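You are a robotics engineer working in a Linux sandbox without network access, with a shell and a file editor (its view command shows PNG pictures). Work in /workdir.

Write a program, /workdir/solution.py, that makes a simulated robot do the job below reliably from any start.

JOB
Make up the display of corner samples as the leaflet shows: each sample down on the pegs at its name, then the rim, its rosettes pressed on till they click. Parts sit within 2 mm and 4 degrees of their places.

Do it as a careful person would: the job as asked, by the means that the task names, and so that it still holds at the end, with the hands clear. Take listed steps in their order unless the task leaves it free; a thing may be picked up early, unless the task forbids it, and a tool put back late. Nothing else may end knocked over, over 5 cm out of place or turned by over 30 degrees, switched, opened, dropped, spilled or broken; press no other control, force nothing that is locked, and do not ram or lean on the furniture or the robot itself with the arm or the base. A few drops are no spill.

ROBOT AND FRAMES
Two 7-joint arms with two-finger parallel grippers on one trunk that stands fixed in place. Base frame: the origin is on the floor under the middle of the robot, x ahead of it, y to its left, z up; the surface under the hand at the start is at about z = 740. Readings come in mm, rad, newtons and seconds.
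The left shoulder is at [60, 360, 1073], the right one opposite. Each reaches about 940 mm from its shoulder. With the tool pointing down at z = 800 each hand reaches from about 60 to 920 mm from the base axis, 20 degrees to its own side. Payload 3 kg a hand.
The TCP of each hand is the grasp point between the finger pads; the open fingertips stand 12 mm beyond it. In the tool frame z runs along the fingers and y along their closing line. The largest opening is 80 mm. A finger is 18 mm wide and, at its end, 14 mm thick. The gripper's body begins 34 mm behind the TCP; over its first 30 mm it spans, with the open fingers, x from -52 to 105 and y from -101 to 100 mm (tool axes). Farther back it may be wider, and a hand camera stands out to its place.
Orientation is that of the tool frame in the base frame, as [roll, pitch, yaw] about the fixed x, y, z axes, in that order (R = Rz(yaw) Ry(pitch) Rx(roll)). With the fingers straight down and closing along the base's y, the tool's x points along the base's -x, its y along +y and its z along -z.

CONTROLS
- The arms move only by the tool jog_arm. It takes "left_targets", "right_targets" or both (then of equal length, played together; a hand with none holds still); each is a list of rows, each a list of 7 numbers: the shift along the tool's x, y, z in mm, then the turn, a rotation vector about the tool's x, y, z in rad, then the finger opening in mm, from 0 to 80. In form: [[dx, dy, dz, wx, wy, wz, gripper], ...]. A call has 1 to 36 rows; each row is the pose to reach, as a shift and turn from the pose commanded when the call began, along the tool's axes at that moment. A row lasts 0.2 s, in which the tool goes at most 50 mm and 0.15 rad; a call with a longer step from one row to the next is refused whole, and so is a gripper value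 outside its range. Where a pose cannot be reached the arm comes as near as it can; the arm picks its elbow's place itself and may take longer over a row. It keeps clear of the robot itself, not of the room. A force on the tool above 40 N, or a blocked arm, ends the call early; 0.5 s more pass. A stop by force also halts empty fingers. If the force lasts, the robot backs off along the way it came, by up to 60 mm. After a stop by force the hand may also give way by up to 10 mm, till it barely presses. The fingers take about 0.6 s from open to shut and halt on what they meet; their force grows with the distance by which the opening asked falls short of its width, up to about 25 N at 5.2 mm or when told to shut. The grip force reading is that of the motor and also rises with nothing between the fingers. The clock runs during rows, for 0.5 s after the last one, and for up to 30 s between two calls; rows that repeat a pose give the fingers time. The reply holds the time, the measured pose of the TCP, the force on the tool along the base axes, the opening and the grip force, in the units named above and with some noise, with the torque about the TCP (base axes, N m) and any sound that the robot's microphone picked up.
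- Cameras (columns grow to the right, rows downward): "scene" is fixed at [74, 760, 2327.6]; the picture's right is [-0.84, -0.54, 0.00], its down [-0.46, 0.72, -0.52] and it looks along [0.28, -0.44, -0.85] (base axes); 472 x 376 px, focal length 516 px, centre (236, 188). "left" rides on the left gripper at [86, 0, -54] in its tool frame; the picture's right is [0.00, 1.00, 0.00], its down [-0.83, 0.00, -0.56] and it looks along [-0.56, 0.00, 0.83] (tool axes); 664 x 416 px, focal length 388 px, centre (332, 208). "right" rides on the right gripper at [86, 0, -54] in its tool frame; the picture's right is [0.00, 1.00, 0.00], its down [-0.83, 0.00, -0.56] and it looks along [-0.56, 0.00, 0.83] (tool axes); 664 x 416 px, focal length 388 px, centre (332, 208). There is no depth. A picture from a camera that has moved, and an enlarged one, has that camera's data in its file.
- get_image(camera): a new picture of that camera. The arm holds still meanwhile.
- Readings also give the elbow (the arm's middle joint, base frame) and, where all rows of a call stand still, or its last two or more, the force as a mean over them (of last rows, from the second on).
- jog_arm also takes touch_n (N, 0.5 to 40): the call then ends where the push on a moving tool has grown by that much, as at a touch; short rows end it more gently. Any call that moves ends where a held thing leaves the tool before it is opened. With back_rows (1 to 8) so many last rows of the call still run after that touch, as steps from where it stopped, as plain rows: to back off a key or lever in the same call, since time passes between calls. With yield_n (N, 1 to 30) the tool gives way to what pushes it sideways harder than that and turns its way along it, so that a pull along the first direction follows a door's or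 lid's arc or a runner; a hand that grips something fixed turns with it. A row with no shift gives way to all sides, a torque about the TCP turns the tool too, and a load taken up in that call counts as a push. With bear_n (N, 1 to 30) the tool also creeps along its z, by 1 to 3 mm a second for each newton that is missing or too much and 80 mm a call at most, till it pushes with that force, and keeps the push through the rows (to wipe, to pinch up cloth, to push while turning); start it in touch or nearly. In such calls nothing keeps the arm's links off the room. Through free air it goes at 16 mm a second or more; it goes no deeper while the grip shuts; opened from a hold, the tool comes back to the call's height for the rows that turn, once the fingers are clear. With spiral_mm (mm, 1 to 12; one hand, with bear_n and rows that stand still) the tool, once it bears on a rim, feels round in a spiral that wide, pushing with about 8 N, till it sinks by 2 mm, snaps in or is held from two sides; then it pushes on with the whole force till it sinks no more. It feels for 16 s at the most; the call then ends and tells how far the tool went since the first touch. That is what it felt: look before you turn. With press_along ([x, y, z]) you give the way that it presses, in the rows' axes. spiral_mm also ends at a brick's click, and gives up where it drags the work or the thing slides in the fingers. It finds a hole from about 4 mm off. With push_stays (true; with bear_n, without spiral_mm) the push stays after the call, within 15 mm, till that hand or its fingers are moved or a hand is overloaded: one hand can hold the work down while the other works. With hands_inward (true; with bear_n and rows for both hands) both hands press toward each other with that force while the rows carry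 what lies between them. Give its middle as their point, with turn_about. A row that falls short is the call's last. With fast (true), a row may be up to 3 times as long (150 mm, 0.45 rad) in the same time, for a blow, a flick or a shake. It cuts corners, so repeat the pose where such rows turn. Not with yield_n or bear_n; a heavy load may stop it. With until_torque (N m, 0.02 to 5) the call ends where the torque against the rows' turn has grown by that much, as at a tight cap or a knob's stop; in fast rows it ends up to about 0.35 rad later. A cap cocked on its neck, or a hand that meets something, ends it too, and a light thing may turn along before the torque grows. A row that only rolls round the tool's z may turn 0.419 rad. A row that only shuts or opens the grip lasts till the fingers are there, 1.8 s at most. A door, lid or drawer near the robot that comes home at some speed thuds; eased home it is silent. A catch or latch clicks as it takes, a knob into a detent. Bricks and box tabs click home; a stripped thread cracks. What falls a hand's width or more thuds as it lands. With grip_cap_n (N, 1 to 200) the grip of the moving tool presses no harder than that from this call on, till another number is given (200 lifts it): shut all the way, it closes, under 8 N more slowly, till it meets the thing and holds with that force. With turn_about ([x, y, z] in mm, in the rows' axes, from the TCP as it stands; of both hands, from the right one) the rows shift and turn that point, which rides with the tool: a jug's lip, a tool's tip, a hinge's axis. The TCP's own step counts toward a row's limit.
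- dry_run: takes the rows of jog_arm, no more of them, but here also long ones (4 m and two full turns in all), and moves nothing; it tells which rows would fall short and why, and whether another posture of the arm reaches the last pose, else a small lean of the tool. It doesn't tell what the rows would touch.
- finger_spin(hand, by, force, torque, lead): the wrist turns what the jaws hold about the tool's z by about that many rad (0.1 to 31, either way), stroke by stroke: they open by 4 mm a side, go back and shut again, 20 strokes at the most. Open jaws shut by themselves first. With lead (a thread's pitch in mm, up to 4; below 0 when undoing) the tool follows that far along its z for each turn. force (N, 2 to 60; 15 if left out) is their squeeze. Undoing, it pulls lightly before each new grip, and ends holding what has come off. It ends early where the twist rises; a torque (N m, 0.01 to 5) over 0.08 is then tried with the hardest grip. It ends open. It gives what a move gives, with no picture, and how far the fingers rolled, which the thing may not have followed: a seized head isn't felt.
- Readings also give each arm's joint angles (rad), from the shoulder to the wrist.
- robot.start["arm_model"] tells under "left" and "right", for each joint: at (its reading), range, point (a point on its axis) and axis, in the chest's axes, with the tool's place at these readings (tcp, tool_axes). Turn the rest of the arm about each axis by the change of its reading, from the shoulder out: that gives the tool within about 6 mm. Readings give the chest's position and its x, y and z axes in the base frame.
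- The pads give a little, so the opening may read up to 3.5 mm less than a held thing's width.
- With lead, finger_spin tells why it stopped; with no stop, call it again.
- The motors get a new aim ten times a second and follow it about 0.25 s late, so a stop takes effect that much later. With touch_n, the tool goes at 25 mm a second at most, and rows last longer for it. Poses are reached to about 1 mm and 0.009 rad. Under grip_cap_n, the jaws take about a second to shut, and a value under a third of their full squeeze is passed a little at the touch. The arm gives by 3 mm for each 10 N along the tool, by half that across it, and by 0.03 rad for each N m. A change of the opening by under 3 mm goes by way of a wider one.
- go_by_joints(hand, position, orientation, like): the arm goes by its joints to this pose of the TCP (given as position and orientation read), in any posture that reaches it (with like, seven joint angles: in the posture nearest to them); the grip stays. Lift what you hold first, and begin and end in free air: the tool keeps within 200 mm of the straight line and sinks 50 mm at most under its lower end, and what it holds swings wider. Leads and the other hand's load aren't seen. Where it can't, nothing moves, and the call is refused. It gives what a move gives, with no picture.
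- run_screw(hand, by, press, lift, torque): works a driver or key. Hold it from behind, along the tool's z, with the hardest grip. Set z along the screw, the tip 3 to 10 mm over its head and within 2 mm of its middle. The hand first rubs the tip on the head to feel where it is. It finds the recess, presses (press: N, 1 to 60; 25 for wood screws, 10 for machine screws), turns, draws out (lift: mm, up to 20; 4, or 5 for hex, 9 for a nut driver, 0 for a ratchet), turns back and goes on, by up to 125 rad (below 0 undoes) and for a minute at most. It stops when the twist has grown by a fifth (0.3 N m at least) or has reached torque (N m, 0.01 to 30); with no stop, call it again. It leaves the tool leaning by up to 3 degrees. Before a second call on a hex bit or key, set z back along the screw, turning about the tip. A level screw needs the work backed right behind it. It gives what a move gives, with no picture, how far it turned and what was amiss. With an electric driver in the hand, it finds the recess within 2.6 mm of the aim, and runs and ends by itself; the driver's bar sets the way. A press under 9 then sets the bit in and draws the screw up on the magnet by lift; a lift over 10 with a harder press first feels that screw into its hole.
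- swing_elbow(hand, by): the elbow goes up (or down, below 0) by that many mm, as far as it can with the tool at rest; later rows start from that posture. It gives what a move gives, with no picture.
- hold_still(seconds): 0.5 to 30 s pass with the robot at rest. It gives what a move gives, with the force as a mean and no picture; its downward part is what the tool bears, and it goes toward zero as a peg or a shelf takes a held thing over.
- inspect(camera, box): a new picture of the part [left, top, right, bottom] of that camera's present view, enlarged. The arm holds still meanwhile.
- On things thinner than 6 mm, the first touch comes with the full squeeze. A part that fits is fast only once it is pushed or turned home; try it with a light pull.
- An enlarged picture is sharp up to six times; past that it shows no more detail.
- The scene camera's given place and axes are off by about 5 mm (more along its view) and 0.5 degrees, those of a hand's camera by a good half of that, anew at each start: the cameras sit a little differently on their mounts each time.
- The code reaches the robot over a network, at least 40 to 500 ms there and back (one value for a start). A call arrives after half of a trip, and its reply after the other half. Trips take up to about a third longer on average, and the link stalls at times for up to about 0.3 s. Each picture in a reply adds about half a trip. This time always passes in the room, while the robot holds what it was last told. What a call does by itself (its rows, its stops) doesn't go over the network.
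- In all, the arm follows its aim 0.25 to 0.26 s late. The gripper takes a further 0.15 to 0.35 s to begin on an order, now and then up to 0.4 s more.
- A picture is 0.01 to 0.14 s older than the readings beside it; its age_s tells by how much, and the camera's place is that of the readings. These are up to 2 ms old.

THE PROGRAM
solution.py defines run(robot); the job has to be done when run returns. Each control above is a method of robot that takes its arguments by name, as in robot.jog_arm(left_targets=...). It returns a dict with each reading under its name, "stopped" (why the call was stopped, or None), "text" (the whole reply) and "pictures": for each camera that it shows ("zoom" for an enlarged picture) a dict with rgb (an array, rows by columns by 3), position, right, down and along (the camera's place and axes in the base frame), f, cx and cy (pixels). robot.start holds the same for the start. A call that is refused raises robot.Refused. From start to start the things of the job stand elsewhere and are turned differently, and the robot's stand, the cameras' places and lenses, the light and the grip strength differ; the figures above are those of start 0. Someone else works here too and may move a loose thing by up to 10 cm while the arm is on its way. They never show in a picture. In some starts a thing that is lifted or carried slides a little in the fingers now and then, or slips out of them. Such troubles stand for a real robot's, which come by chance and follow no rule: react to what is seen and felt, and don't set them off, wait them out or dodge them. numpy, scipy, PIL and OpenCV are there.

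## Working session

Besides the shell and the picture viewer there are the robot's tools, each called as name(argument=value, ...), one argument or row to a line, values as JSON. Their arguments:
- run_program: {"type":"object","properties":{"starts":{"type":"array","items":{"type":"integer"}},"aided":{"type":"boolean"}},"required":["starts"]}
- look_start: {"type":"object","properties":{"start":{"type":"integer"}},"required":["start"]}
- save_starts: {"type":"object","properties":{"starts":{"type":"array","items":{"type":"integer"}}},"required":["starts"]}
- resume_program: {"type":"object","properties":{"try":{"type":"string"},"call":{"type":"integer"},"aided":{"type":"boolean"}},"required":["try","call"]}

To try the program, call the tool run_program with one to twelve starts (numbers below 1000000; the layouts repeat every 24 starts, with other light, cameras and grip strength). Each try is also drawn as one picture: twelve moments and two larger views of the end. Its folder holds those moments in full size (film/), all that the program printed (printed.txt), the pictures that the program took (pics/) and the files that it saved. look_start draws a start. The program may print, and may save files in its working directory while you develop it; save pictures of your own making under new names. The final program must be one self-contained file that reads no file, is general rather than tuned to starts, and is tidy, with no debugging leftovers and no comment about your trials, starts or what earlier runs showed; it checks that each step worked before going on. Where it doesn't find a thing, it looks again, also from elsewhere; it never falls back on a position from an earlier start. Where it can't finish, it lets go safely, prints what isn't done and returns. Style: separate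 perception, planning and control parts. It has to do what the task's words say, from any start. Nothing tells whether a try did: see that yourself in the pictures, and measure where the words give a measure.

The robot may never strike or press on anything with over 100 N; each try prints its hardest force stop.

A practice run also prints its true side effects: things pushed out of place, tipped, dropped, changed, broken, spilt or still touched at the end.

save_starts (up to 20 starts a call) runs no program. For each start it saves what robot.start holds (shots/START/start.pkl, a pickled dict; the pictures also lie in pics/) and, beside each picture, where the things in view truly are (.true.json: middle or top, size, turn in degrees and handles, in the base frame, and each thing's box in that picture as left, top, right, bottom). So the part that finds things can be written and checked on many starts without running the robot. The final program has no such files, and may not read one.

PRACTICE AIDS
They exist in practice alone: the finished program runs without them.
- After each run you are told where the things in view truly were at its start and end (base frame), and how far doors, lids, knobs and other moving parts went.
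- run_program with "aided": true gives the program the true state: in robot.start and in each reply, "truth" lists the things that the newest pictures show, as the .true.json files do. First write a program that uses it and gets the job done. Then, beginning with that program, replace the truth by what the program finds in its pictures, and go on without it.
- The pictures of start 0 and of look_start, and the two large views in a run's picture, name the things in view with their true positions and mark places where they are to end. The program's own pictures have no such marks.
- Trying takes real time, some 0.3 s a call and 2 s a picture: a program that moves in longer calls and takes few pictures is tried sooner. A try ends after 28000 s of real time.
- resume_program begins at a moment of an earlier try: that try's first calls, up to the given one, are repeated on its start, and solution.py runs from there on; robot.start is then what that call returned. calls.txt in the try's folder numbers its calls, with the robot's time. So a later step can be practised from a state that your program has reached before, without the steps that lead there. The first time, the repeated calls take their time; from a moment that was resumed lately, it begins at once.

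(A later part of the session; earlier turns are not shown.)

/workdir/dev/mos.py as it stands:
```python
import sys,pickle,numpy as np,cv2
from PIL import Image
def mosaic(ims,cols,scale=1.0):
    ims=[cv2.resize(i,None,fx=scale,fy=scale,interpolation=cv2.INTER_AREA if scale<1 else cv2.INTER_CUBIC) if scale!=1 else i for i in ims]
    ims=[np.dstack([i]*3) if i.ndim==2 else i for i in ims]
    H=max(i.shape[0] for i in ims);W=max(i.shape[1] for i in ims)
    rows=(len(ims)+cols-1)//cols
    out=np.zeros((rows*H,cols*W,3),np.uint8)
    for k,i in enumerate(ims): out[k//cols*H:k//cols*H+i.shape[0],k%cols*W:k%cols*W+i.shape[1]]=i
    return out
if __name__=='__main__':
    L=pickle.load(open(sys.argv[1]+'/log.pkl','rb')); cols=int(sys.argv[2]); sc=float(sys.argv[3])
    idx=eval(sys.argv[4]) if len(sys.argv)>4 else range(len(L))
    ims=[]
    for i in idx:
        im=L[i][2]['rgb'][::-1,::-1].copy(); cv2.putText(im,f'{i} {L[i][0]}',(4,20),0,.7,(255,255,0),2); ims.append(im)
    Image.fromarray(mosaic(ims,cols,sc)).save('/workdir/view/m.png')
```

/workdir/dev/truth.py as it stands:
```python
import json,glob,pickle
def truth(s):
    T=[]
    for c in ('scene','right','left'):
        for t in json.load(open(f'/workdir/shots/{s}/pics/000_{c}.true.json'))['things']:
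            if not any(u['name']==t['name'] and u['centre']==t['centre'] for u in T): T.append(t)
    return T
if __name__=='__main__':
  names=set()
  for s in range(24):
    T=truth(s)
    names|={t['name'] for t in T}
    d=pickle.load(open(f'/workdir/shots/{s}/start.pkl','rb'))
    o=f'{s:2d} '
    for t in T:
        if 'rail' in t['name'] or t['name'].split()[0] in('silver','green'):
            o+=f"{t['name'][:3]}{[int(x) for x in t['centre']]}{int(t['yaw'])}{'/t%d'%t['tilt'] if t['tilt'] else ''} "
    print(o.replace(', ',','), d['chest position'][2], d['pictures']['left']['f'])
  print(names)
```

```bash
cd /workdir && cat src/60_job.py; cat dev/dbg.py dev/lib.py
```

```text
# ======================================================================================
# Control: the job
# ======================================================================================

TABLE_Z = 740.0
HOVER = 30.0              # how far above a grip or a seat the hand stops for a last look
# Where each camera looks, in the board's frame with y toward its own side:
# (x, y, distance, yaw, pitch), angles in degrees.
CALIBRATION_LOOKS = ((0, 110, 430, 0, 15), (-15, 45, 210, 45, 0), (-15, 45, 250, -90, 22), (-50, 45, 190, -150, 0))
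SURVEY_LOOKS = ((-255, 150, 400, 0, 20), (-15, 380, 400, 0, 20), (195, 330, 330, 0, 0))
SEARCH_SPOTS = ((-260, 110), (-260, 400), (-60, 420), (90, 420), (230, 350), (60, 110), (-90, 110))


# How far a part may have moved between the pads, in the gripped spot's frame: as a rule, and at worst.
PLAY_IN_HAND = {"sample": ([2, 1, 2, 0.005, 0.05, 0.02], [10, 1, 7, 0.1, 0.35, 0.04]),
                "short": ([0, 1, 3, 0.005, 0.04, 0.01], [0, 2, 6, 0.3, 0.2, 0.02]),
                "long": ([0, 1, 3, 0.005, 0.04, 0.01], [0, 2, 6, 0.3, 0.2, 0.02]),
                "rosette": ([2, 1, 0, 0, 0, 0], [5, 1, 4, 0, 0.3, 0])}
# How far above its seat a part first meets its pegs or posts, and from where on it may be let go.
PIN_HEIGHT = {"sample": PEG_HEIGHT, "short": POST_HEIGHT, "long": POST_HEIGHT, "rosette": POST_HEIGHT - RAIL_HEIGHT}
ON_ITS_PINS = {"sample": 3.0, "short": 19.5, "long": 13.0}


class Setback(Exception):
    """A step went wrong. The job can go on after a new look, near the point if one is given."""

    def __init__(self, what, point=None):
        super().__init__(what)
        self.point = point


class Job:
    def __init__(self, robot):
        self.link = Link(robot)
        self.arms = {side: Arm(self.link, side) for side in SIDES}
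        self.active = None        # the arm that is not at rest
        self.scene = self.planner = None

    # ---- moving about

    def rest(self, arm):
        home = tool_pose((400, 400 * SIDE_SIGN[arm.side], 1080), 0)
        if self.planner:
            self.travel(arm, home)
        else:
            arm.move(home)
        self.active = None

    def use(self, side):
        """Gives that arm, with the other one out of its way."""
        if self.active not in (None, side):
            self.rest(self.arms[self.active])
        self.active = side
        return self.arms[side]

    def check_load(self, arm):
        if arm.load and arm.gap < GRIPS[kind_of(arm.load[0].name)].width - 5:
            part, where = arm.load[0], arm.pose @ arm.load[1]
            part.pose = arm.load = None
            raise Setback(f"{title(part)} slipped out of the fingers", apply(where, part.shape.middle))

    def go(self, arm, target, step, rest=1):
        """A plain move, on which nothing may be met or lost."""
        reply = arm.move(target, step=step, rest=rest)
        self.check_load(arm)
        if reply["stopped"]:
            raise Setback(f"the {arm.side} arm was stopped: {reply['stopped']}", arm.pose[:3, 3])

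    def travel(self, arm, goal, opening=None):
        """Goes to the goal by a free route and comes to rest there."""
        legs = self.planner.route(arm.side, arm.pose, goal, max(arm.gap, opening or 0), arm.load)
        if legs is None:
            raise Setback(f"the {arm.side} arm finds no free way")
        for k, (end, tight) in enumerate(legs):
            if k == len(legs) - 1:
                arm.opening = arm.opening if opening is None else float(opening)
                self.go(arm, end, 9, rest=4)
            elif arm.miss(end)[0] > 2 or arm.miss(end)[1] > 0.02:
                self.go(arm, end, 9 if tight else 25 if arm.load else 40)

    def settle(self, arm, target):
        """Brings the tool exactly to a pose that is close by."""
        there = arm.align(target)
        self.check_load(arm)
        if not there:
            self.planner.failed.append(raised(target, -HOVER))
            raise Setback(f"the {arm.side} arm can't take up its pose")

    # ---- looking

    def look_at(self, point, distance, yaw=0.0, side=None):
        """A view of the point, by the given arm if it can, else by either. None if neither can."""
        nearest = sorted(SIDES, key=lambda s: (s != side, abs(self.arms[s].reach.shoulder[1] - point[1])))
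        for side in nearest:
            tool = self.planner.lookout(side, self.arms[side].camera.mount, point, distance, yaw, 15 * DEG)
            if tool is not None:
                self.travel(self.use(side), tool, opening=80)
                return self.arms[side].look()
        return None

    def study(self, part, where, side, yaw):
        """Close views of a part that is thought to lie at that pose."""
        points = [part.shape.middle]
        if part.name in RAIL_LENGTH:
            points = [(sign * (RAIL_LENGTH[part.name] / 2 - 40), 0, RAIL_HEIGHT) for sign in (1, -1)]
        points = sorted(apply(where, points), key=lambda p: np.linalg.norm(p - self.arms[side].pose[:3, 3]))
        return list(filter(None, (self.look_at(point, 200, yaw, side) for point in points)))

    def glance(self, arm, board, x, y, distance, yaw, pitch):
        """A view from high up, for use before the scene is known."""
        sign = SIDE_SIGN[arm.side]
        arm.move(look_pose(arm.camera.mount, apply(board, (x, sign * y, 0)), distance,
                           yaw_of(board) + sign * yaw * DEG, pitch * DEG), rest=6)
        return arm.look()

    def locate_board(self):
        arm = self.use("right")
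        for x, y in ((660, 110), (660, 300), (520, 50), (760, 0)):
            view = self.glance(arm, pose(TABLE_Z * UP), x, y, 430, 0, 15)
            fit = find_board([view], TABLE_Z + BOARD_THICKNESS)
            if fit.quality > 0.45 and fit.seen > 1000:
                return fit.pose
        raise Setback("the display board is not to be seen")

    def survey(self):
        """Calibrates the cameras on the board, and finds everything on the table."""
        self.rest(self.arms["left"])
        board, close, wide = self.locate_board(), [], []
        for side in reversed(SIDES):
            arm, pairs = self.use(side), []
            for look in CALIBRATION_LOOKS:
                close.append(self.glance(arm, board, *look))
                self.link.call("hold_still", seconds=0.5)
                pairs.append((arm.pose, close[-1].stated))
            stated = camera_from(pairs)
            arm.camera.mount, arm.camera.shift = stated.mount, stated.shift
            wide += [close[-len(pairs)]] + [self.glance(arm, board, *look) for look in SURVEY_LOOKS]
        self.rest(arm)
        for view in close:
            view.update()
        self.scene = Scene(calibrate(close, board))
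        for view in wide:
            view.update()
        self.scene.find_surroundings(wide)
        self.scene.update(wide)
        self.planner = Planner(self.scene, {side: arm.reach for side, arm in self.arms.items()})

    def find_missing(self, near=None):
        """Looks round the point and then, while a part is missing, over the table from several sides."""
        scene = self.scene
        if near is not None:
            point = np.r_[near[:2], scene.table]
            scene.update(list(filter(None, (self.look_at(point, 310, yaw * DEG) for yaw in (-40, 40)))))
        for yaw in (-50, 50, 0):
            for side in sorted(SIDES, key=lambda side: -self.missing_toward(side)):
                if scene.missing():
                    sign = SIDE_SIGN[side]
                    points = apply(scene.board, [(x, sign * y, 0) for x, y in SEARCH_SPOTS])
                    scene.update(list(filter(None, (self.look_at(p, 300, sign * yaw * DEG, side) for p in points))))

    def missing_toward(self, side):
        """How many fewer parts are known on that side of the board than on the other."""
        return -sum(np.sign(part.middle[1] - self.scene.board[1, 3]) for part in self.scene.known()) * SIDE_SIGN[side]

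    # ---- taking a part up

    def plan(self, part):
        move = self.planner.next_move(part)
        if move is None:
            raise Setback(f"there is no way to take {title(part)}", part.middle)
        return move

    def measure(self, part, views, slack):
        point = part.middle
        if not self.scene.refit(part, views, slack):
            raise Setback(f"{title(part)} is not where it was", point)
        self.scene.read_floor(views)

    def approach(self, wanted):
        """Brings a hand over the next part to be moved, measuring it on the way. Gives the move."""
        studied, views = None, []
        for _ in range(8):
            move = self.plan(wanted)
            part, pick = move.part, move.pick
            if part is not studied:
                aside = 0 if part.name in RAIL_LENGTH else 50 * DEG
                studied, views = part, self.study(part, part.pose, pick.side, tool_yaw(pick.tool) + aside)
                self.measure(part, views, 7.0)
                continue
            arm, before = self.use(pick.side), part.pose
            self.travel(arm, raised(pick.tool, HOVER), pick.opening)
            views.append(arm.look())
            if not self.scene.check(part, part.pose, views[-1:]) and tilt_of(part.pose) < 0.02:
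                self.measure(part, views[-1:], 10.0)
            self.measure(part, views, 3.0)
            change = part.pose @ inverse(before)
            if np.linalg.norm(apply(change, pick.tool[:3, 3]) - pick.tool[:3, 3]) < 2 \
                    and np.linalg.norm(turn_of(change)) < 3 * DEG:
                pick.tool, pick.stance = change @ pick.tool, change @ pick.stance
                return move
        raise Setback(f"the place of {title(part)} stays unclear", part.middle)

    def take(self, arm, move):
        part, pick = move.part, move.pick
        self.settle(arm, raised(pick.tool, HOVER - 5))
        arm.move(pick.tool, step=5, rest=2, touch_n=5)
        if arm.miss(pick.tool)[0] > 2.5:
            self.planner.failed.append(pick.tool)
            raise Setback(f"the fingers met something beside {title(part)}", part.middle)
        arm.set_fingers(0)
        if not -5 < arm.gap - GRIPS[kind_of(part.name)].width < 7:
            self.planner.failed.append(pick.tool)
            arm.set_fingers(pick.opening)
            raise Setback(f"the fingers missed {title(part)}", part.middle)
        where = inverse(arm.pose) @ pick.stance
        arm.load = (part, centred_between_pads(where, pick.hold))
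        self.go(arm, raised(arm.pose, 45), 7)

    def fit_in_hand(self, arm, hold):
        """Measures how the part sits between the pads. Tells whether it was seen well."""
        part, where = arm.load
        view = arm.look()
        if part.name == "rosette":
            column, row = view.project(apply(view.tool @ where, part.shape.middle))
            left, top = np.clip((column - 110, row - 69), 0, view.size - (220, 138)).astype(int).tolist()
            view = arm.look([left, top, left + 220, top + 138])
        guess = view.tool @ where
        frame = guess @ hold.spot @ pose(10 * UP)
        fits = [fit_shape(part.shape, guess, [view], spread, frame=frame) for spread in PLAY_IN_HAND[kind_of(part.name)]]
        fit = fits[0] if fits[0].quality > fits[1].quality - 0.08 else fits[1]
        if fit.quality < LEAST_QUALITY:
            return False
        arm.load = (part, inverse(view.tool) @ fit.pose)
        return True

    # ---- putting it down

    def let_go(self, arm, where):
        """Opens the fingers as far as there is room, and lifts them clear of the part."""
        part, gap = arm.load[0], round(arm.gap)
        room = Room(self.scene, [part])
        opening = next((gap + play for play in (14, 9) if room.hand_fits(raised(arm.pose, 2), gap + play, 1)), gap + 5)
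        part.pose, arm.load = where, None
        arm.set_fingers(opening)
        self.go(arm, raised(arm.pose, HOVER), 6)

    def set_aside(self, arm, hold, target):
        part = arm.load[0]
        self.travel(arm, raised(target @ inverse(arm.load[1]), HOVER))
        self.fit_in_hand(arm, hold)
        tool = target @ inverse(arm.load[1])
        if arm.reach.spare(tool) < 3 or not Room(self.scene, [part]).hand_fits(raised(tool, 2), round(arm.gap), 1):
            tool = raised(arm.pose, -HOVER)
        self.go(arm, raised(tool, HOVER - 5), 9)
        arm.move(raised(tool, -5), step=4, touch_n=4)
        self.check_load(arm)
        where = arm.pose @ arm.load[1]
        if arm.pose[2, 3] - tool[2, 3] > 9:
            self.scene.mark_taken(part.shape, where)
            raise Setback(f"something lies where {title(part)} was to be set aside")
        self.let_go(arm, flat_pose(*where[:2, 3], self.scene.table, yaw_of(where)))

    def lower(self, arm, move):
        """Lowers the held part onto its pegs or posts. Gives how far above its seat it stops."""
        part = move.part
        self.travel(arm, raised(move.target @ inverse(arm.load[1]), HOVER))
        if not self.fit_in_hand(arm, move.pick.hold):
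            raise Setback(f"{title(part)} sits askew in the fingers")
        tool = move.target @ inverse(arm.load[1])
        if np.linalg.norm(turn_of(inverse(tool) @ move.target @ move.pick.hold.tool)) > 8 * DEG:
            raise Setback(f"{title(part)} has turned in the fingers")
        seat = self.scene.board[2, 3] + seats_of(part.name)[move.place][2, 3]
        early = move.target[2, 3] - seat
        self.settle(arm, raised(tool, PIN_HEIGHT[kind_of(part.name)] + 4 - early))
        arm.move(raised(tool, 0 if early > 2 else -2), step=3, rest=2, touch_n=5)
        self.check_load(arm)
        return arm.pose[2, 3] - tool[2, 3] + early, tool

    def snap_on(self, arm, tool):
        """Presses the held rosette onto its post. Tells whether it clicked."""
        reply = arm.move(raised(tool, -7), step=1, touch_n=24)
        self.check_load(arm)
        return "snap" in reply.get("heard", "")

    def seat(self, arm, move):
        part = move.part
        for _ in range(3):
            height, tool = self.lower(arm, move)
            down = self.snap_on(arm, tool) if part.name == "rosette" else height < ON_ITS_PINS[kind_of(part.name)]
            if down:
                break
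            self.go(arm, raised(arm.pose, 20), 6)
        else:
            raise Setback(f"{title(part)} does not go onto its place")
        self.let_go(arm, self.scene.board @ seats_of(part.name)[move.place])
        self.secure(part, move.place, arm.side)

    def press(self, point, force):
        """Presses on the point with the shut fingertips. Gives what was heard."""
        found = self.planner.press_pose(point)
        if found is None:
            return ""
        arm, tool = self.use(found[0]), found[1]
        self.travel(arm, raised(tool, 20), opening=0)
        arm.set_fingers(0)
        self.settle(arm, raised(tool, 16))
        reply = arm.move(raised(tool, -1 - 0.35 * force), step=1.5, touch_n=force)
        self.go(arm, raised(arm.pose, HOVER), 6)
        return reply.get("heard", "")

    def sits(self, part, seat, side):
        """Looks whether the part is down in that seat. Also gives the views."""
        views = self.study(part, seat, side, tool_yaw(self.arms[side].pose))
        fit = views and self.scene.check(part, seat, views)
        corners = np.vstack([box_corners(b) for b in part.shape.boxes])
        off = fit and np.linalg.norm(apply(fit.pose, corners) - apply(seat, corners), axis=1).max()
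        return bool(fit) and fit.quality > LEAST_QUALITY and off < 1.8, views

    def secure(self, part, place, side):
        """Makes sure that the part is down in its place, and presses it down if it hangs on the way."""
        seat = self.scene.board @ seats_of(part.name)[place]
        for attempt in range(3):
            part.pose, part.place = seat, None
            down, views = self.sits(part, seat, side)
            if down:
                part.place = place
                return
            self.measure(part, views, 7.0)
            if attempt == 2 or np.linalg.norm((part.middle - apply(seat, part.shape.middle))[:2]) > 5:
                break
            part.pose = seat
            for point in apply(seat, press_points(part.name)):
                self.press(point, 25 if part.name == "rosette" else 10)
        raise Setback(f"{title(part)} does not sit in its place")

    # ---- the whole job

    def recover(self, setback):
        """Empties the hands, and brings the picture of the scene up to date."""
        for arm in self.arms.values():
            if arm.side == self.active and arm.pose[2, 3] < self.scene.table + 70:
                self.go(arm, raised(arm.pose, self.scene.table + 75 - arm.pose[2, 3]), 6)
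            self.check_load(arm)
            if arm.load:
                part, where = arm.load
                part.pose = arm.pose @ where
                room = Room(self.scene, [part])
                found = self.planner.parking(part, [(arm.side, inverse(where), 0)], self.planner.endings(part), room)
                if found is None:
                    raise Setback(f"there is no room to put {title(part)} down")
                self.set_aside(arm, self.hold, found[1])
            elif arm.opening < 20:
                arm.set_fingers(40)
        if setback.point is not None:
            self.find_missing(setback.point)

    def install(self, part):
        """Seats the part, first setting aside what is in the way."""
        setback, setbacks = None, 0
        for _ in range(24):
            try:
                if setback:
                    self.recover(setback)
                    setback = None
                if part.pose is None:
                    self.find_missing()
                if part.pose is None:
                    break
                move = self.approach(part)
                arm, self.hold = self.arms[move.pick.side], move.pick.hold
                self.take(arm, move)
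                if move.place is None:
                    self.set_aside(arm, move.pick.hold, move.target)
                else:
                    self.seat(arm, move)
                if part.place is not None:
                    return
            except Setback as trouble:
                print(f"Setback: {trouble}.")
                trouble.point = trouble.point if trouble.point is not None or not setback else setback.point
                setback, setbacks = trouble, setbacks + 1
                if setbacks > 8:
                    break
        raise Setback(f"{title(part)} could not be {'found' if part.pose is None else 'seated'}")

    def work(self):
        self.survey()
        self.find_missing()
        for part in self.scene.parts:
            self.install(part)

    def finish(self):
        """Lets go safely and takes the hands away."""
        if self.planner is None:
            return
        try:
            self.recover(Setback("the end"))
            if self.active:
                self.rest(self.arms[self.active])
        except Setback as trouble:
            print(f"Setback: {trouble}.")


def run(robot):
    job = Job(robot)
    try:
        job.work()
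    except (Setback, robot.Refused) as trouble:
        print(f"Stopped: {trouble}.")
    job.finish()
    undone = [title(part) for part in job.scene.parts if part.place is None] if job.scene else ["all of it"]
    print("Not done: " + ", ".join(undone) + "." if undone else "The display is made up.")


# ---- development logging (not part of the solution)
import pickle,time,traceback
np.set_printoptions(precision=1,suppress=True,linewidth=200)
_F=open('trace.txt','w'); LOG=[]; _N=[0]; JOB=[]
def tr(*a): print(f'[{_N[0]}]',*a,file=_F,flush=True)
_call=Link.call
def call(self,control,**k):
    r=_call(self,control,**k); _N[0]+=1
    x={a:b for a,b in r.items() if not a.startswith(('left_','right_','chest','time','truth','pictures','text','stopped','stops so','left joints','right joints'))}
    if (r.get('stopped') and 'as much as was asked' not in r['stopped']) or (x and control=='jog_arm' and not all('stopped' in a for a in x)): tr('   !!',r.get('time_s'),r.get('stopped'),x)
    return r
Link.call=call
_look=Arm.look
def look(self,zoom=None):
    v=_look(self,zoom); v.n=len(LOG)
    LOG.append((f'{_N[0]}',self.side,dict(jpg=cv2.imencode('.png',v.rgb.astype(np.uint8))[1],position=v.stated[:3,3],right=v.stated[:3,0],down=v.stated[:3,1],along=v.stated[:3,2],f=v.f,cx=v.centre[0],cy=v.centre[1]),dict(gap=v.gap,cam=self.camera.__dict__))); return v
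Arm.look=look
def ps(m): return 'None' if m is None else f'{m[:3,3]} y{yaw_of(m)/DEG:.1f} t{tilt_of(m)/DEG:.1f}'
def delta(a,b,shape):
    return f'{apply(b,shape.middle)-apply(a,shape.middle)} r{turn_of(inverse(a)@b)/DEG}'
def wrap(cls,name,after,before=None):
    f=getattr(cls,name)
    def g(self,*a,**k):
        b=before(self,*a,**k) if before else None
        r=f(self,*a,**k); after(self,r,b,*a,**k); return r
    setattr(cls,name,g)
def state(job): return dict(board=job.scene.board,parts=[(p.name,p.pose,p.place) for p in job.scene.parts],cams={s:a.camera.__dict__ for s,a in job.arms.items()},floor=cv2.imencode('.png',np.uint16(np.minimum(job.scene.floor,2000)))[1],leaflet=getattr(job.scene,'leaflet',None),walls=job.scene.walls,colour=job.scene.table_colour)
STATES={}
def snap(job): STATES[_N[0]]=state(job)
wrap(Job,'survey',lambda s,r,b:(tr('board',ps(s.scene.board),'leaf',ps(inverse(s.scene.board)@s.scene.leaflet),'walls',[round(w[1,3]-s.scene.board[1,3]) for _,w in s.scene.walls],'missing',[p.name for p in s.scene.missing()],[(p.name,p.middle,round(tilt_of(p.pose)/DEG)) for p in s.scene.known() if p.name=='rosette' or tilt_of(p.pose)>.01]),snap(s)),lambda s:JOB.append(s))
wrap(Job,'find_missing',lambda s,r,b,*a:(b or a) and tr('find_missing',a,b,'->',[(p.name,ps(p.pose)) for p in s.scene.parts if p.name in b or p.pose is None],'pic',len(LOG)),lambda s,*a:[p.name for p in s.scene.missing()])
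wrap(Scene,'refit',lambda s,r,b,p,v,sl:tr('  refit',p.name,r,delta(b,p.pose,p.shape) if r else '',f'q{Q[0]:.2f}','pics',[w.n for w in v]),lambda s,p,v,sl:p.pose)
Q=[0]; _rf=resting_fit
def resting_fit(*a):
    f=_rf(*a); Q[0]=f.quality; return f
wrap(Job,'take',lambda s,r,b,arm,m:tr('  took gap',arm.gap,'twist',round(arm.reach.twist(arm.pose)/DEG),'q7',round(-arm.reading('joint angles')[6]/DEG),'elbow',arm.reading('elbow').round()),lambda s,arm,m:tr('MOVE',m.part.name,arm.side,ps(m.part.pose),'spot',m.pick.hold.spot[:2,3],'lean',round(np.linalg.norm(tool_lean(m.pick.tool))/DEG),'open',m.pick.opening,f'c{m.pick.cost:.1f} spare{arm.reach.spare(m.pick.tool):.0f}','->',m.place,ps(m.target),'t',s.link.readings['time_s']))
_fs=fit_shape; FQ=[]
def fit_shape(*a,**k):
    f=_fs(*a,**k); FQ.append(round(float(f.quality),2)); del FQ[:-2]; return f
wrap(Job,'fit_in_hand',lambda s,r,b,arm,h:tr('  inhand',r,'d',apply(inverse(b@h.spot)@arm.load[1]@h.spot,(0,0,10))-(0,0,10),'r',(turn_of(inverse(b@h.spot)@arm.load[1]@h.spot)/DEG).round(2).tolist(),FQ,'pic',len(LOG)-1),lambda s,arm,h:arm.load[1])
wrap(Job,'lower',lambda s,r,b,arm,m:tr('  lowered',round(r[0],1),'F',arm.reading('contact_force'),'T',arm.reading('ft_torque').tolist(),'xy',(arm.pose-r[1])[:2,3]))
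wrap(Job,'snap_on',lambda s,r,b,arm,t:tr('  snap',r,(arm.pose-t)[:3,3],'F',arm.reading('contact_force')))
_chk=Scene.check; CH=[None]
def check(self,part,where,views):
    f=_chk(self,part,where,views); CH[0]=(f and (delta(where,f.pose,part.shape),round(float(f.quality),2)),FQ[-1],[v.n for v in views]); return f
Scene.check=check
wrap(Job,'sits',lambda s,r,b,p,*a:tr('  sits',p.name,r[0],CH[0]))
wrap(Job,'press',lambda s,r,b,p,f:tr('  press',p,r))
wrap(Job,'install',lambda s,r,b,p:snap(s))
wrap(Job,'recover',lambda *a:0,lambda s,t:(tr('RECOVER',t),snap(s)))
_run=run
def run(robot):
    t0=time.time()
    try: _run(robot)
    except Exception: traceback.print_exc(file=_F); raise
    finally:
        tr('END real',round(time.time()-t0)); pickle.dump(LOG,open('log.pkl','wb')); pickle.dump(STATES,open('states.pkl','wb'))
import sys,glob,pickle,time,json
src=''.join(open(f).read() for f in sorted(glob.glob('/workdir/src/[0-9]*.py')))
open('/tmp/sol_mod.py','w').write(src); sys.path.insert(0,'/tmp')
from sol_mod import *
import sol_mod as S
from PIL import Image
from mos import mosaic
from truth import truth
np.set_printoptions(precision=2,suppress=True,linewidth=190)
def save(im,n='m'): Image.fromarray(im).save(f'/workdir/view/{n}.png')
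def L(r): return pickle.load(open(f'/workdir/runs/{r}/log.pkl','rb'))
ALIAS={'brown':'walnut','purple':'plum','beige':'pine'}
def tpose(t):
    n=t['name'].split()[0]; n=ALIAS.get(n,n); c=np.array(t['centre']); y=t['yaw']*DEG
    if 'sample' in t['name']:
        return n,flat_pose(c[0],c[1],t['foot_top_z'][0] if not t['tilt'] else c[2]-9,y)@pose((-42.5,-42.5,0))
    if 'rail' in t['name']: return n,flat_pose(c[0],c[1],c[2]-7,y)
    return 'rosette',flat_pose(c[0],c[1],c[2]-7,0)
def tool_of(st,h):
    m=np.eye(4); m[:3,:3]=Rotation.from_euler('xyz',st[h+'_orientation']).as_matrix(); m[:3,3]=st[h+'_position']; return m
def draw(view,items,k=2,hulls=(),crop=None):
    im=cv2.resize(np.clip(view.rgb,0,255).astype(np.uint8),None,fx=k,fy=k,interpolation=cv2.INTER_CUBIC)
    for sh,w,*lab in items:
        s=EdgeScan(view,sh,w,hulls,2)
        if not s.count: continue
        pl,wo=s.match(np.zeros(s.count),max(.8,.4*np.median(s.scale)))
        for p,q in zip(s.pixels,wo): cv2.circle(im,tuple(np.rint((p*k-.5)*16).astype(int)),14,(0,255,0) if q>.4 else (255,0,0),-1,cv2.LINE_AA,4)
    im=im[::-1,::-1].copy()
    for sh,w,*lab in items:
        if lab: cv2.putText(im,lab[0],tuple(((view.size-view.project(apply(w,sh.middle)))*k).astype(int)),0,.3+.1*k,(255,255,0),1,cv2.LINE_AA)
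    return im
def views(r):
    out=[]
    for t,s,p,x in L(r):
        if 'jpg' in p: p['rgb']=cv2.imdecode(p['jpg'],1)
        v=View(p,Camera(**x['cam']),x['gap']); v.tag=t; v.n=len(out); out.append(v)
    return out
def resid(shape,where,vs,key,hulls=(),reach=1.5):
    G={}
    for v in vs:
        s=EdgeScan(v,shape,where,hulls,reach)
        if not s.count: continue
        pl,wo=s.match(np.zeros(s.count),max(.8,.6*np.median(s.scale)))
        rate=s.shift_rate()@where[:3,:3]
        idx=[np.flatnonzero((shape.points==q).all(1))[0] for q in s.local]
        for i,q,p,w,r,o in zip(idx,s.local,pl,wo,rate,s.outline):
            n=unit(shape.normals[i].sum(0)); k=key(q,shape.tangents[i],o)
            sg=np.sign(r@n) if abs(r@n)>.15*np.linalg.norm(r) else 0
            if k and w>.3 and sg: G.setdefault(k,[]).append(p*sg/np.linalg.norm(r))
    for k in sorted(G): print('   ',k,len(G[k]),round(np.median(G[k]),2),round(np.std(G[k]),2))
```

View /workdir/start0/pics/000_scene.png

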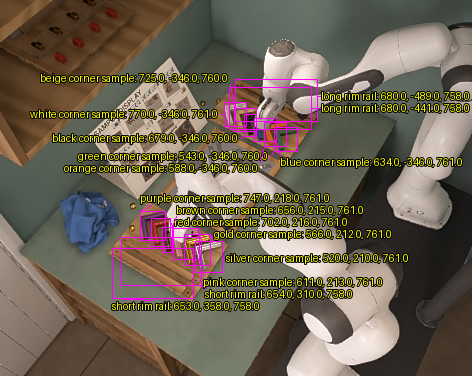

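```bash
cd /workdir && cat runs/018_start0/trace.txt | cut -c1-260 | head -90; ls runs/018_start0; ls shots; ls view
```

```text
[45] board [654.8 -65.7 754.2] y0.1 t0.0 leaf [201.5  15.9 -14.5] y-2.2 t0.0 walls [-601] missing [] [('rosette', array([806.3, 266.9, 756.7]), 0), ('rosette', array([862.5, 192.8, 745.7]), 0), ('rosette', array([ 920.8, -329.7,  745.7]), 0), ('rosette', array
[48]   refit silver True [-0.1  0.  -0. ] r[ 0.  -0.  -0.1] q0.59 pics [15]
[51]   refit silver True [ 0.1 -0.3  0. ] r[-0.  -0.   0.1] q0.65 pics [15, 16]
[51] MOVE silver left [579.7 212.2 750.7] y137.0 t0.0 spot [ 9. 70.] lean 0 open 34 c0.0 spare177 -> None [464.2 114.  739.7] y135.0 t0.0 t 129.1
[55]   took gap 17.6 twist 110 q7 88 elbow [ 265.  364. 1326.]
[59]   inhand True d [-0.2 -0.1 -0.1] r [0.04, 0.51, -0.03] [0.78, 0.47] pic 17
[67]   refit gold True [ 0.4 -0.7 -0. ] r[ 0.   0.  -0.2] q0.67 pics [18]
[70]   refit gold True [-0.   0.1  0. ] r[-0.  0.  0.] q0.71 pics [18, 19]
[70] MOVE gold left [625.5 213.8 750.7] y137.0 t0.0 spot [ 9. 70.] lean 10 open 34 c0.4 spare156 -> 0 [720.1  83.2 754.2] y-134.9 t0.0 t 163.1
[77]   took gap 17.5 twist 121 q7 103 elbow [ 292.  398. 1300.]
[81]   inhand True d [ 0.3 -0.1  0.4] r [-0.03, -0.26, -0.07] [0.89, 0.78] pic 20
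[86]   lowered -0.1 F [ 1.7  0.2 -1.1] T [0.0, 0.01, -0.06] xy [ 0.2 -0.2]
[92]   sits gold True (('[ 0.  -0.1 -0. ] r[0.  0.  0.4]', 0.58), 0.58, [21])
[98]   refit green True [-0.6 -0.  -0. ] r[ 0. -0. -0.] q0.57 pics [22]
[101]   refit green True [0.1 0.2 0. ] r[ 0.  -0.  -0.1] q0.65 pics [22, 23]
[101] MOVE green right [ 602.6 -345.6  750.7] y135.1 t0.0 spot [70.  9.] lean 0 open 34 c0.0 spare141 -> None [ 453.  -259.   739.7] y90.0 t0.0 t 220.9
[108]   took gap 17.8 twist 128 q7 133 elbow [ 240. -325. 1344.]
[112]   inhand True d [ 0.2 -0.  -0.4] r [-0.01, -0.09, 0.2] [0.9, 0.92] pic 24
[120]   refit orange True [-1.1  0.4 -0. ] r[ 0. -0. -0.] q0.59 pics [25]
[123]   refit orange True [0.2 0.  0. ] r[0.  0.  0.1] q0.65 pics [25, 26]
[123] MOVE orange right [ 647.9 -345.7  750.7] y135.1 t0.0 spot [70.  9.] lean 0 open 34 c0.0 spare140 -> None [ 452.8 -124.   739.7] y90.0 t0.0 t 260.9
[130]   took gap 17.7 twist 129 q7 135 elbow [ 261. -317. 1325.]
[134]   inhand True d [ 0.  -0.1 -0.7] r [-0.0, 0.46, -0.04] [0.9, 0.9] pic 27
[142]   refit blue True [-0.8 -0.3 -0. ] r[-0.  -0.  -0.2] q0.65 pics [28]
[145]   refit blue True [0.4 0.2 0. ] r[ 0.  -0.  -0.1] q0.68 pics [28, 29]
[145] MOVE blue right [ 693.7 -345.7  750.7] y135.0 t0.0 spot [70.  9.] lean 0 open 34 c0.0 spare139 -> None [389.3 -21.  739.7] y135.0 t0.0 t 301.8
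[150]   took gap 17.7 twist 129 q7 135 elbow [ 285. -314. 1305.]
[154]   inhand True d [ 0.2 -0.  -0.1] r [-0.05, -0.26, 0.25] [0.85, 0.85] pic 30
[162]   refit black True [-0.4 -0.1 -0. ] r[ 0.   0.  -0.2] q0.81 pics [31]
[165]   refit black True [0.1 0.  0. ] r[ 0. -0. -0.] q0.77 pics [31, 32]
[165] MOVE black right [ 739.  -345.8  750.7] y134.9 t0.0 spot [70.  9.] lean 0 open 34 c0.0 spare139 -> 0 [720.1  37.7 754.2] y-134.9 t0.0 t 339.7
[172]   took gap 17.5 twist 130 q7 135 elbow [ 304. -316. 1282.]
[176]   inhand True d [ 0.1 -0.3 -0.7] r [-0.01, 0.5, 0.12] [0.84, 0.62] pic 33
[181]   lowered -1.0 F [1.2 1.2 2. ] T [0.11, -0.15, 0.04] xy [-0.1 -0.1]
[187]   sits black True (('[-0.3  0.6 -0. ] r[-0.  0. -0.]', 0.76), 0.76, [34])
[193]   refit pink True [ 0.1 -0.3  0. ] r[ 0. -0. -0.] q0.70 pics [35]
[196]   refit pink True [-0.2  0.   0. ] r[ 0.  0. -0.] q0.72 pics [35, 36]
[196] MOVE pink left [671.  215.2 750.7] y137.0 t0.0 spot [ 9. 70.] lean 0 open 34 c0.0 spare170 -> None [452.4 221.  739.7] y90.0 t0.0 t 398.5
[201]   took gap 17.5 twist 114 q7 100 elbow [ 298.  345. 1295.]
[205]   inhand True d [-0.3 -0.   0.4] r [0.03, -0.3, 0.06] [0.72, 0.55] pic 37
[217]   refit walnut True [  1.1  -0.8 -11. ] r[-0.  -0.  -0.3] q0.74 pics [38]
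[226]   refit short True [-0.1  0.1  0. ] r[-0. -0.  0.] q0.77 pics [39, 40]
[229]   refit short True [ 0. -0.  0.] r[0. 0. 0.] q0.78 pics [39, 40, 41]
[229] MOVE short left [654.1 310.1 750.7] y2.0 t0.0 spot [0. 0.] lean 0 open 34 c1.5 spare201 -> None [469.3 414.1 739.7] y30.0 t0.0 t 470.3
[236]   took gap 21.4 twist -7 q7 26 elbow [ 269.  180. 1247.]
[240]   inhand True d [0.  0.1 0.4] r [-0.0, -0.12, -0.05] [0.96, 0.96] pic 42
[244] RECOVER there is no way to take the red sample
[252] find_missing (array([722.1, 217.3, 759.7]),) [] -> [] pic 45
[252] RECOVER there is no way to take the red sample
[258] find_missing (array([722.1, 217.3, 759.7]),) [] -> [] pic 47
[258] RECOVER there is no way to take the red sample
[264] find_missing (array([722.1, 217.3, 759.7]),) [] -> [] pic 49
[264] RECOVER there is no way to take the red sample
[270] find_missing (array([722.1, 217.3, 759.7]),) [] -> [] pic 51
[270] RECOVER there is no way to take the red sample
[276] find_missing (array([722.1, 217.3, 759.7]),) [] -> [] pic 53
[276] RECOVER there is no way to take the red sample
[282] find_missing (array([722.1, 217.3, 759.7]),) [] -> [] pic 55
[282] RECOVER there is no way to take the red sample
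[288] find_missing (array([722.1, 217.3, 759.7]),) [] -> [] pic 57
[288] RECOVER there is no way to take the red sample
[294] find_missing (array([722.1, 217.3, 759.7]),) [] -> [] pic 59
[294] RECOVER the end
[296] END real 799
calls.txt
film
film.png
log.pkl
pics
printed.txt
solution.py
states.pkl
trace.txt
0
1
10
11
12
13
14
15
16
17
18
19
2
20
21
22
23
3
4
5
6
7
8
9
m.png
scenes.png
starts0.png
starts1.png
starts2.png
starts3.png
starts4.png
starts5.png
```

```bash
cd /workdir && ls -l --time-style=full-iso runs/009_*/log.pkl runs/009_*/solution.py | awk '{print $7,$9}' | sort; nproc; tail -5 runs/018_start0/calls.txt; sed -n 1,12p runs/018_start0/calls.txt | cut -c1-200; cat dev/t_plan.py dev/pl.sh dev/t_scene.py dev/ed.py
```

```text
19:40:46.241664685 runs/009_start18/solution.py
19:40:46.330346818 runs/009_start21/solution.py
19:40:46.611816177 runs/009_start19/solution.py
19:40:46.672687028 runs/009_start7/solution.py
19:41:00.348955857 runs/009_start4/solution.py
19:41:01.013640187 runs/009_start0/solution.py
19:41:01.901296880 runs/009_start2/solution.py
19:41:02.954282489 runs/009_start20/solution.py
19:41:22.109246642 runs/009_start6/solution.py
19:41:22.237704044 runs/009_start5/solution.py
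19:41:22.681717505 runs/009_start19/log.pkl
19:41:22.901717515 runs/009_start18/log.pkl
19:41:23.457007251 runs/009_start16/solution.py
19:41:24.013717569 runs/009_start21/log.pkl
19:41:24.682410277 runs/009_start22/solution.py
19:41:25.465717638 runs/009_start7/log.pkl
19:41:37.689718222 runs/009_start4/log.pkl
19:41:38.253718249 runs/009_start0/log.pkl
19:41:39.525718310 runs/009_start20/log.pkl
19:41:40.481718356 runs/009_start2/log.pkl
19:41:55.229719061 runs/009_start6/log.pkl
19:41:57.729719180 runs/009_start16/log.pkl
19:41:58.981719240 runs/009_start5/log.pkl
19:41:59.365719259 runs/009_start22/log.pkl
2
292 597.8 s jog_arm
293 599.5 s jog_arm
294 599.6 s get_image
295 603.9 s jog_arm
296 605.6 s jog_arm
1 1.8 s jog_arm
2 4.3 s jog_arm
3 4.5 s get_image
4 7.6 s jog_arm
5 7.8 s get_image
6 9.0 s hold_still
7 12.7 s jog_arm
8 12.9 s get_image
9 14.1 s hold_still
10 18.6 s jog_arm
11 21.1 s jog_arm
12 21.3 s get_image
from lib import *
R={s:Reach(s,np.array([60,360*SIDE_SIGN[s],1073.])) for s in SIDES}
for s in map(int,sys.argv[1:]):
    sc=pickle.load(open(f'/tmp/sc{s}.pkl','rb')); pl=Planner(sc,R); o=[]; t0=time.time(); tr=0
    for part in sc.parts:
        if part.pose is None: continue
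        for n in range(8):
            m=pl.next_move(part)
            if m is None: o.append(f'{part.name}:NONE'); break
            p=m.pick; T=m.target@p.hold.tool; t1=time.time()
            r=pl.route(p.side,raised(p.tool,40),raised(T,25),22,(m.part,inverse(p.hold.tool))); tr+=time.time()-t1
            lean=np.linalg.norm(tool_lean(p.tool))/DEG
            x=f'{m.part.name[:4]}{p.side[0].upper()}{"P" if m.place is None else m.place} c{p.cost:.0f}'+(f' l{lean:.0f}' if lean>1 else '')+(f' o{p.hold.spot[0,3]:.0f}' if m.part.name in RAIL_LENGTH else '')+(f' z{m.target[2,3]-sc.board[2,3]:.0f}t{tilt_of(m.target)/DEG:.0f}s{R[p.side].spare(T):.0f}' if m.part.name=='long' and m.place is not None else '')+(' NOROUTE' if r is None else f' v{len(r)-3}' if len(r)>3 else '')
            if m.part.name not in SLOTS or p.cost>2.5 or r is None: o.append(x)
            else: o.append(x.split()[0])
            m.part.pose=m.target if m.place is None else flat_pose(*m.target[:2,3],sc.board[2,3]+14*(m.part.name=='rosette'),yaw_of(m.target)); m.part.place=m.place
            if part.place is not None: break
    print(s,round(time.time()-t0),round(tr),', '.join(o),flush=True)
export OMP_NUM_THREADS=1; cd /workdir/dev; (python3 t_plan.py 0 2 4 5 6 7 > /tmp/a.txt 2>&1 & sleep 2; python3 t_plan.py 16 18 19 20 21 22 > /tmp/b.txt 2>&1; wait); cat /tmp/a.txt /tmp/b.txt | sed -E 's/(gold|silv|gree|oran|blue|blac|pink|waln|red|pine|whit|plum)[LR][P0], //g; s/(shor|rose)[LR][P0-3] c[0-2]( o-?[0-9]+| l10)?(, |$)//g'
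from t_hint import *
def report(sc,s):
    T=[tpose(t) for t in truth(s)]; o=[]
    for p in sc.parts:
        if p.pose is None: o.append(f'{p.name}:MISSING'); continue
        c=[u for n,u in T if n==p.name]
        if p.name=='rosette': o.append('ros%s%s'%(np.rint(p.pose[:3,3]).astype(int),'t%d'%(tilt_of(p.pose)/DEG) if tilt_of(p.pose)>.01 else '')); continue
        if not c: continue
        d=min((p.middle-apply(u,p.shape.middle) for u in c),key=np.linalg.norm)
        if np.linalg.norm(d)>1.5 or tilt_of(p.pose)>.01: o.append(f'{p.name}{d} t{tilt_of(p.pose)/DEG:.0f}')
    return " ".join(o)+" worst %.1f"%max(p.cost for p in sc.known())
def hmap(sc):
    h=np.clip((sc.heights()-sc.table)*5,0,255).astype(np.uint8); im=cv2.applyColorMap(h,cv2.COLORMAP_TURBO)[...,::-1].copy(); im[~np.isfinite(sc.floor)]//=2
    return im[::-1,::-1]
if __name__=='__main__':
  for s in map(int,sys.argv[1:]):
    V=sviews(s); W=[V[i] for i in (0,4,5,6,7,11,12,13)]; t0=time.time()
    sc=Scene(C[s][1]); sc.find_surroundings(W); t1=time.time(); sc.search(W); t2=time.time(); sc.read_floor(W)
    print(s,round(t1-t0),round(t2-t1),round(time.time()-t2),'leaf',(inverse(sc.board)@sc.leaflet)[:2,3],round(yaw_of(sc.leaflet)/DEG,1),'wall',[(round(r,3),round((w[1,3]-sc.board[1,3])),round(yaw_of(w)/DEG,1)) for r,w in sc.walls],report(sc,s),flush=True)
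    pickle.dump(sc,open(f'/tmp/sc{s}.pkl','wb'))
def sub(f,a,b):
    f='/workdir/src/'+f
    s=open(f).read(); assert s.count(a)==1,(f,s.count(a),a); open(f,'w').write(s.replace(a,b))
def between(f,a,b,new):
    f='/workdir/src/'+f
    s=open(f).read(); i=s.index(a); j=s.index(b,i) if b else len(s); open(f,'w').write(s[:i]+new+s[j:])
```

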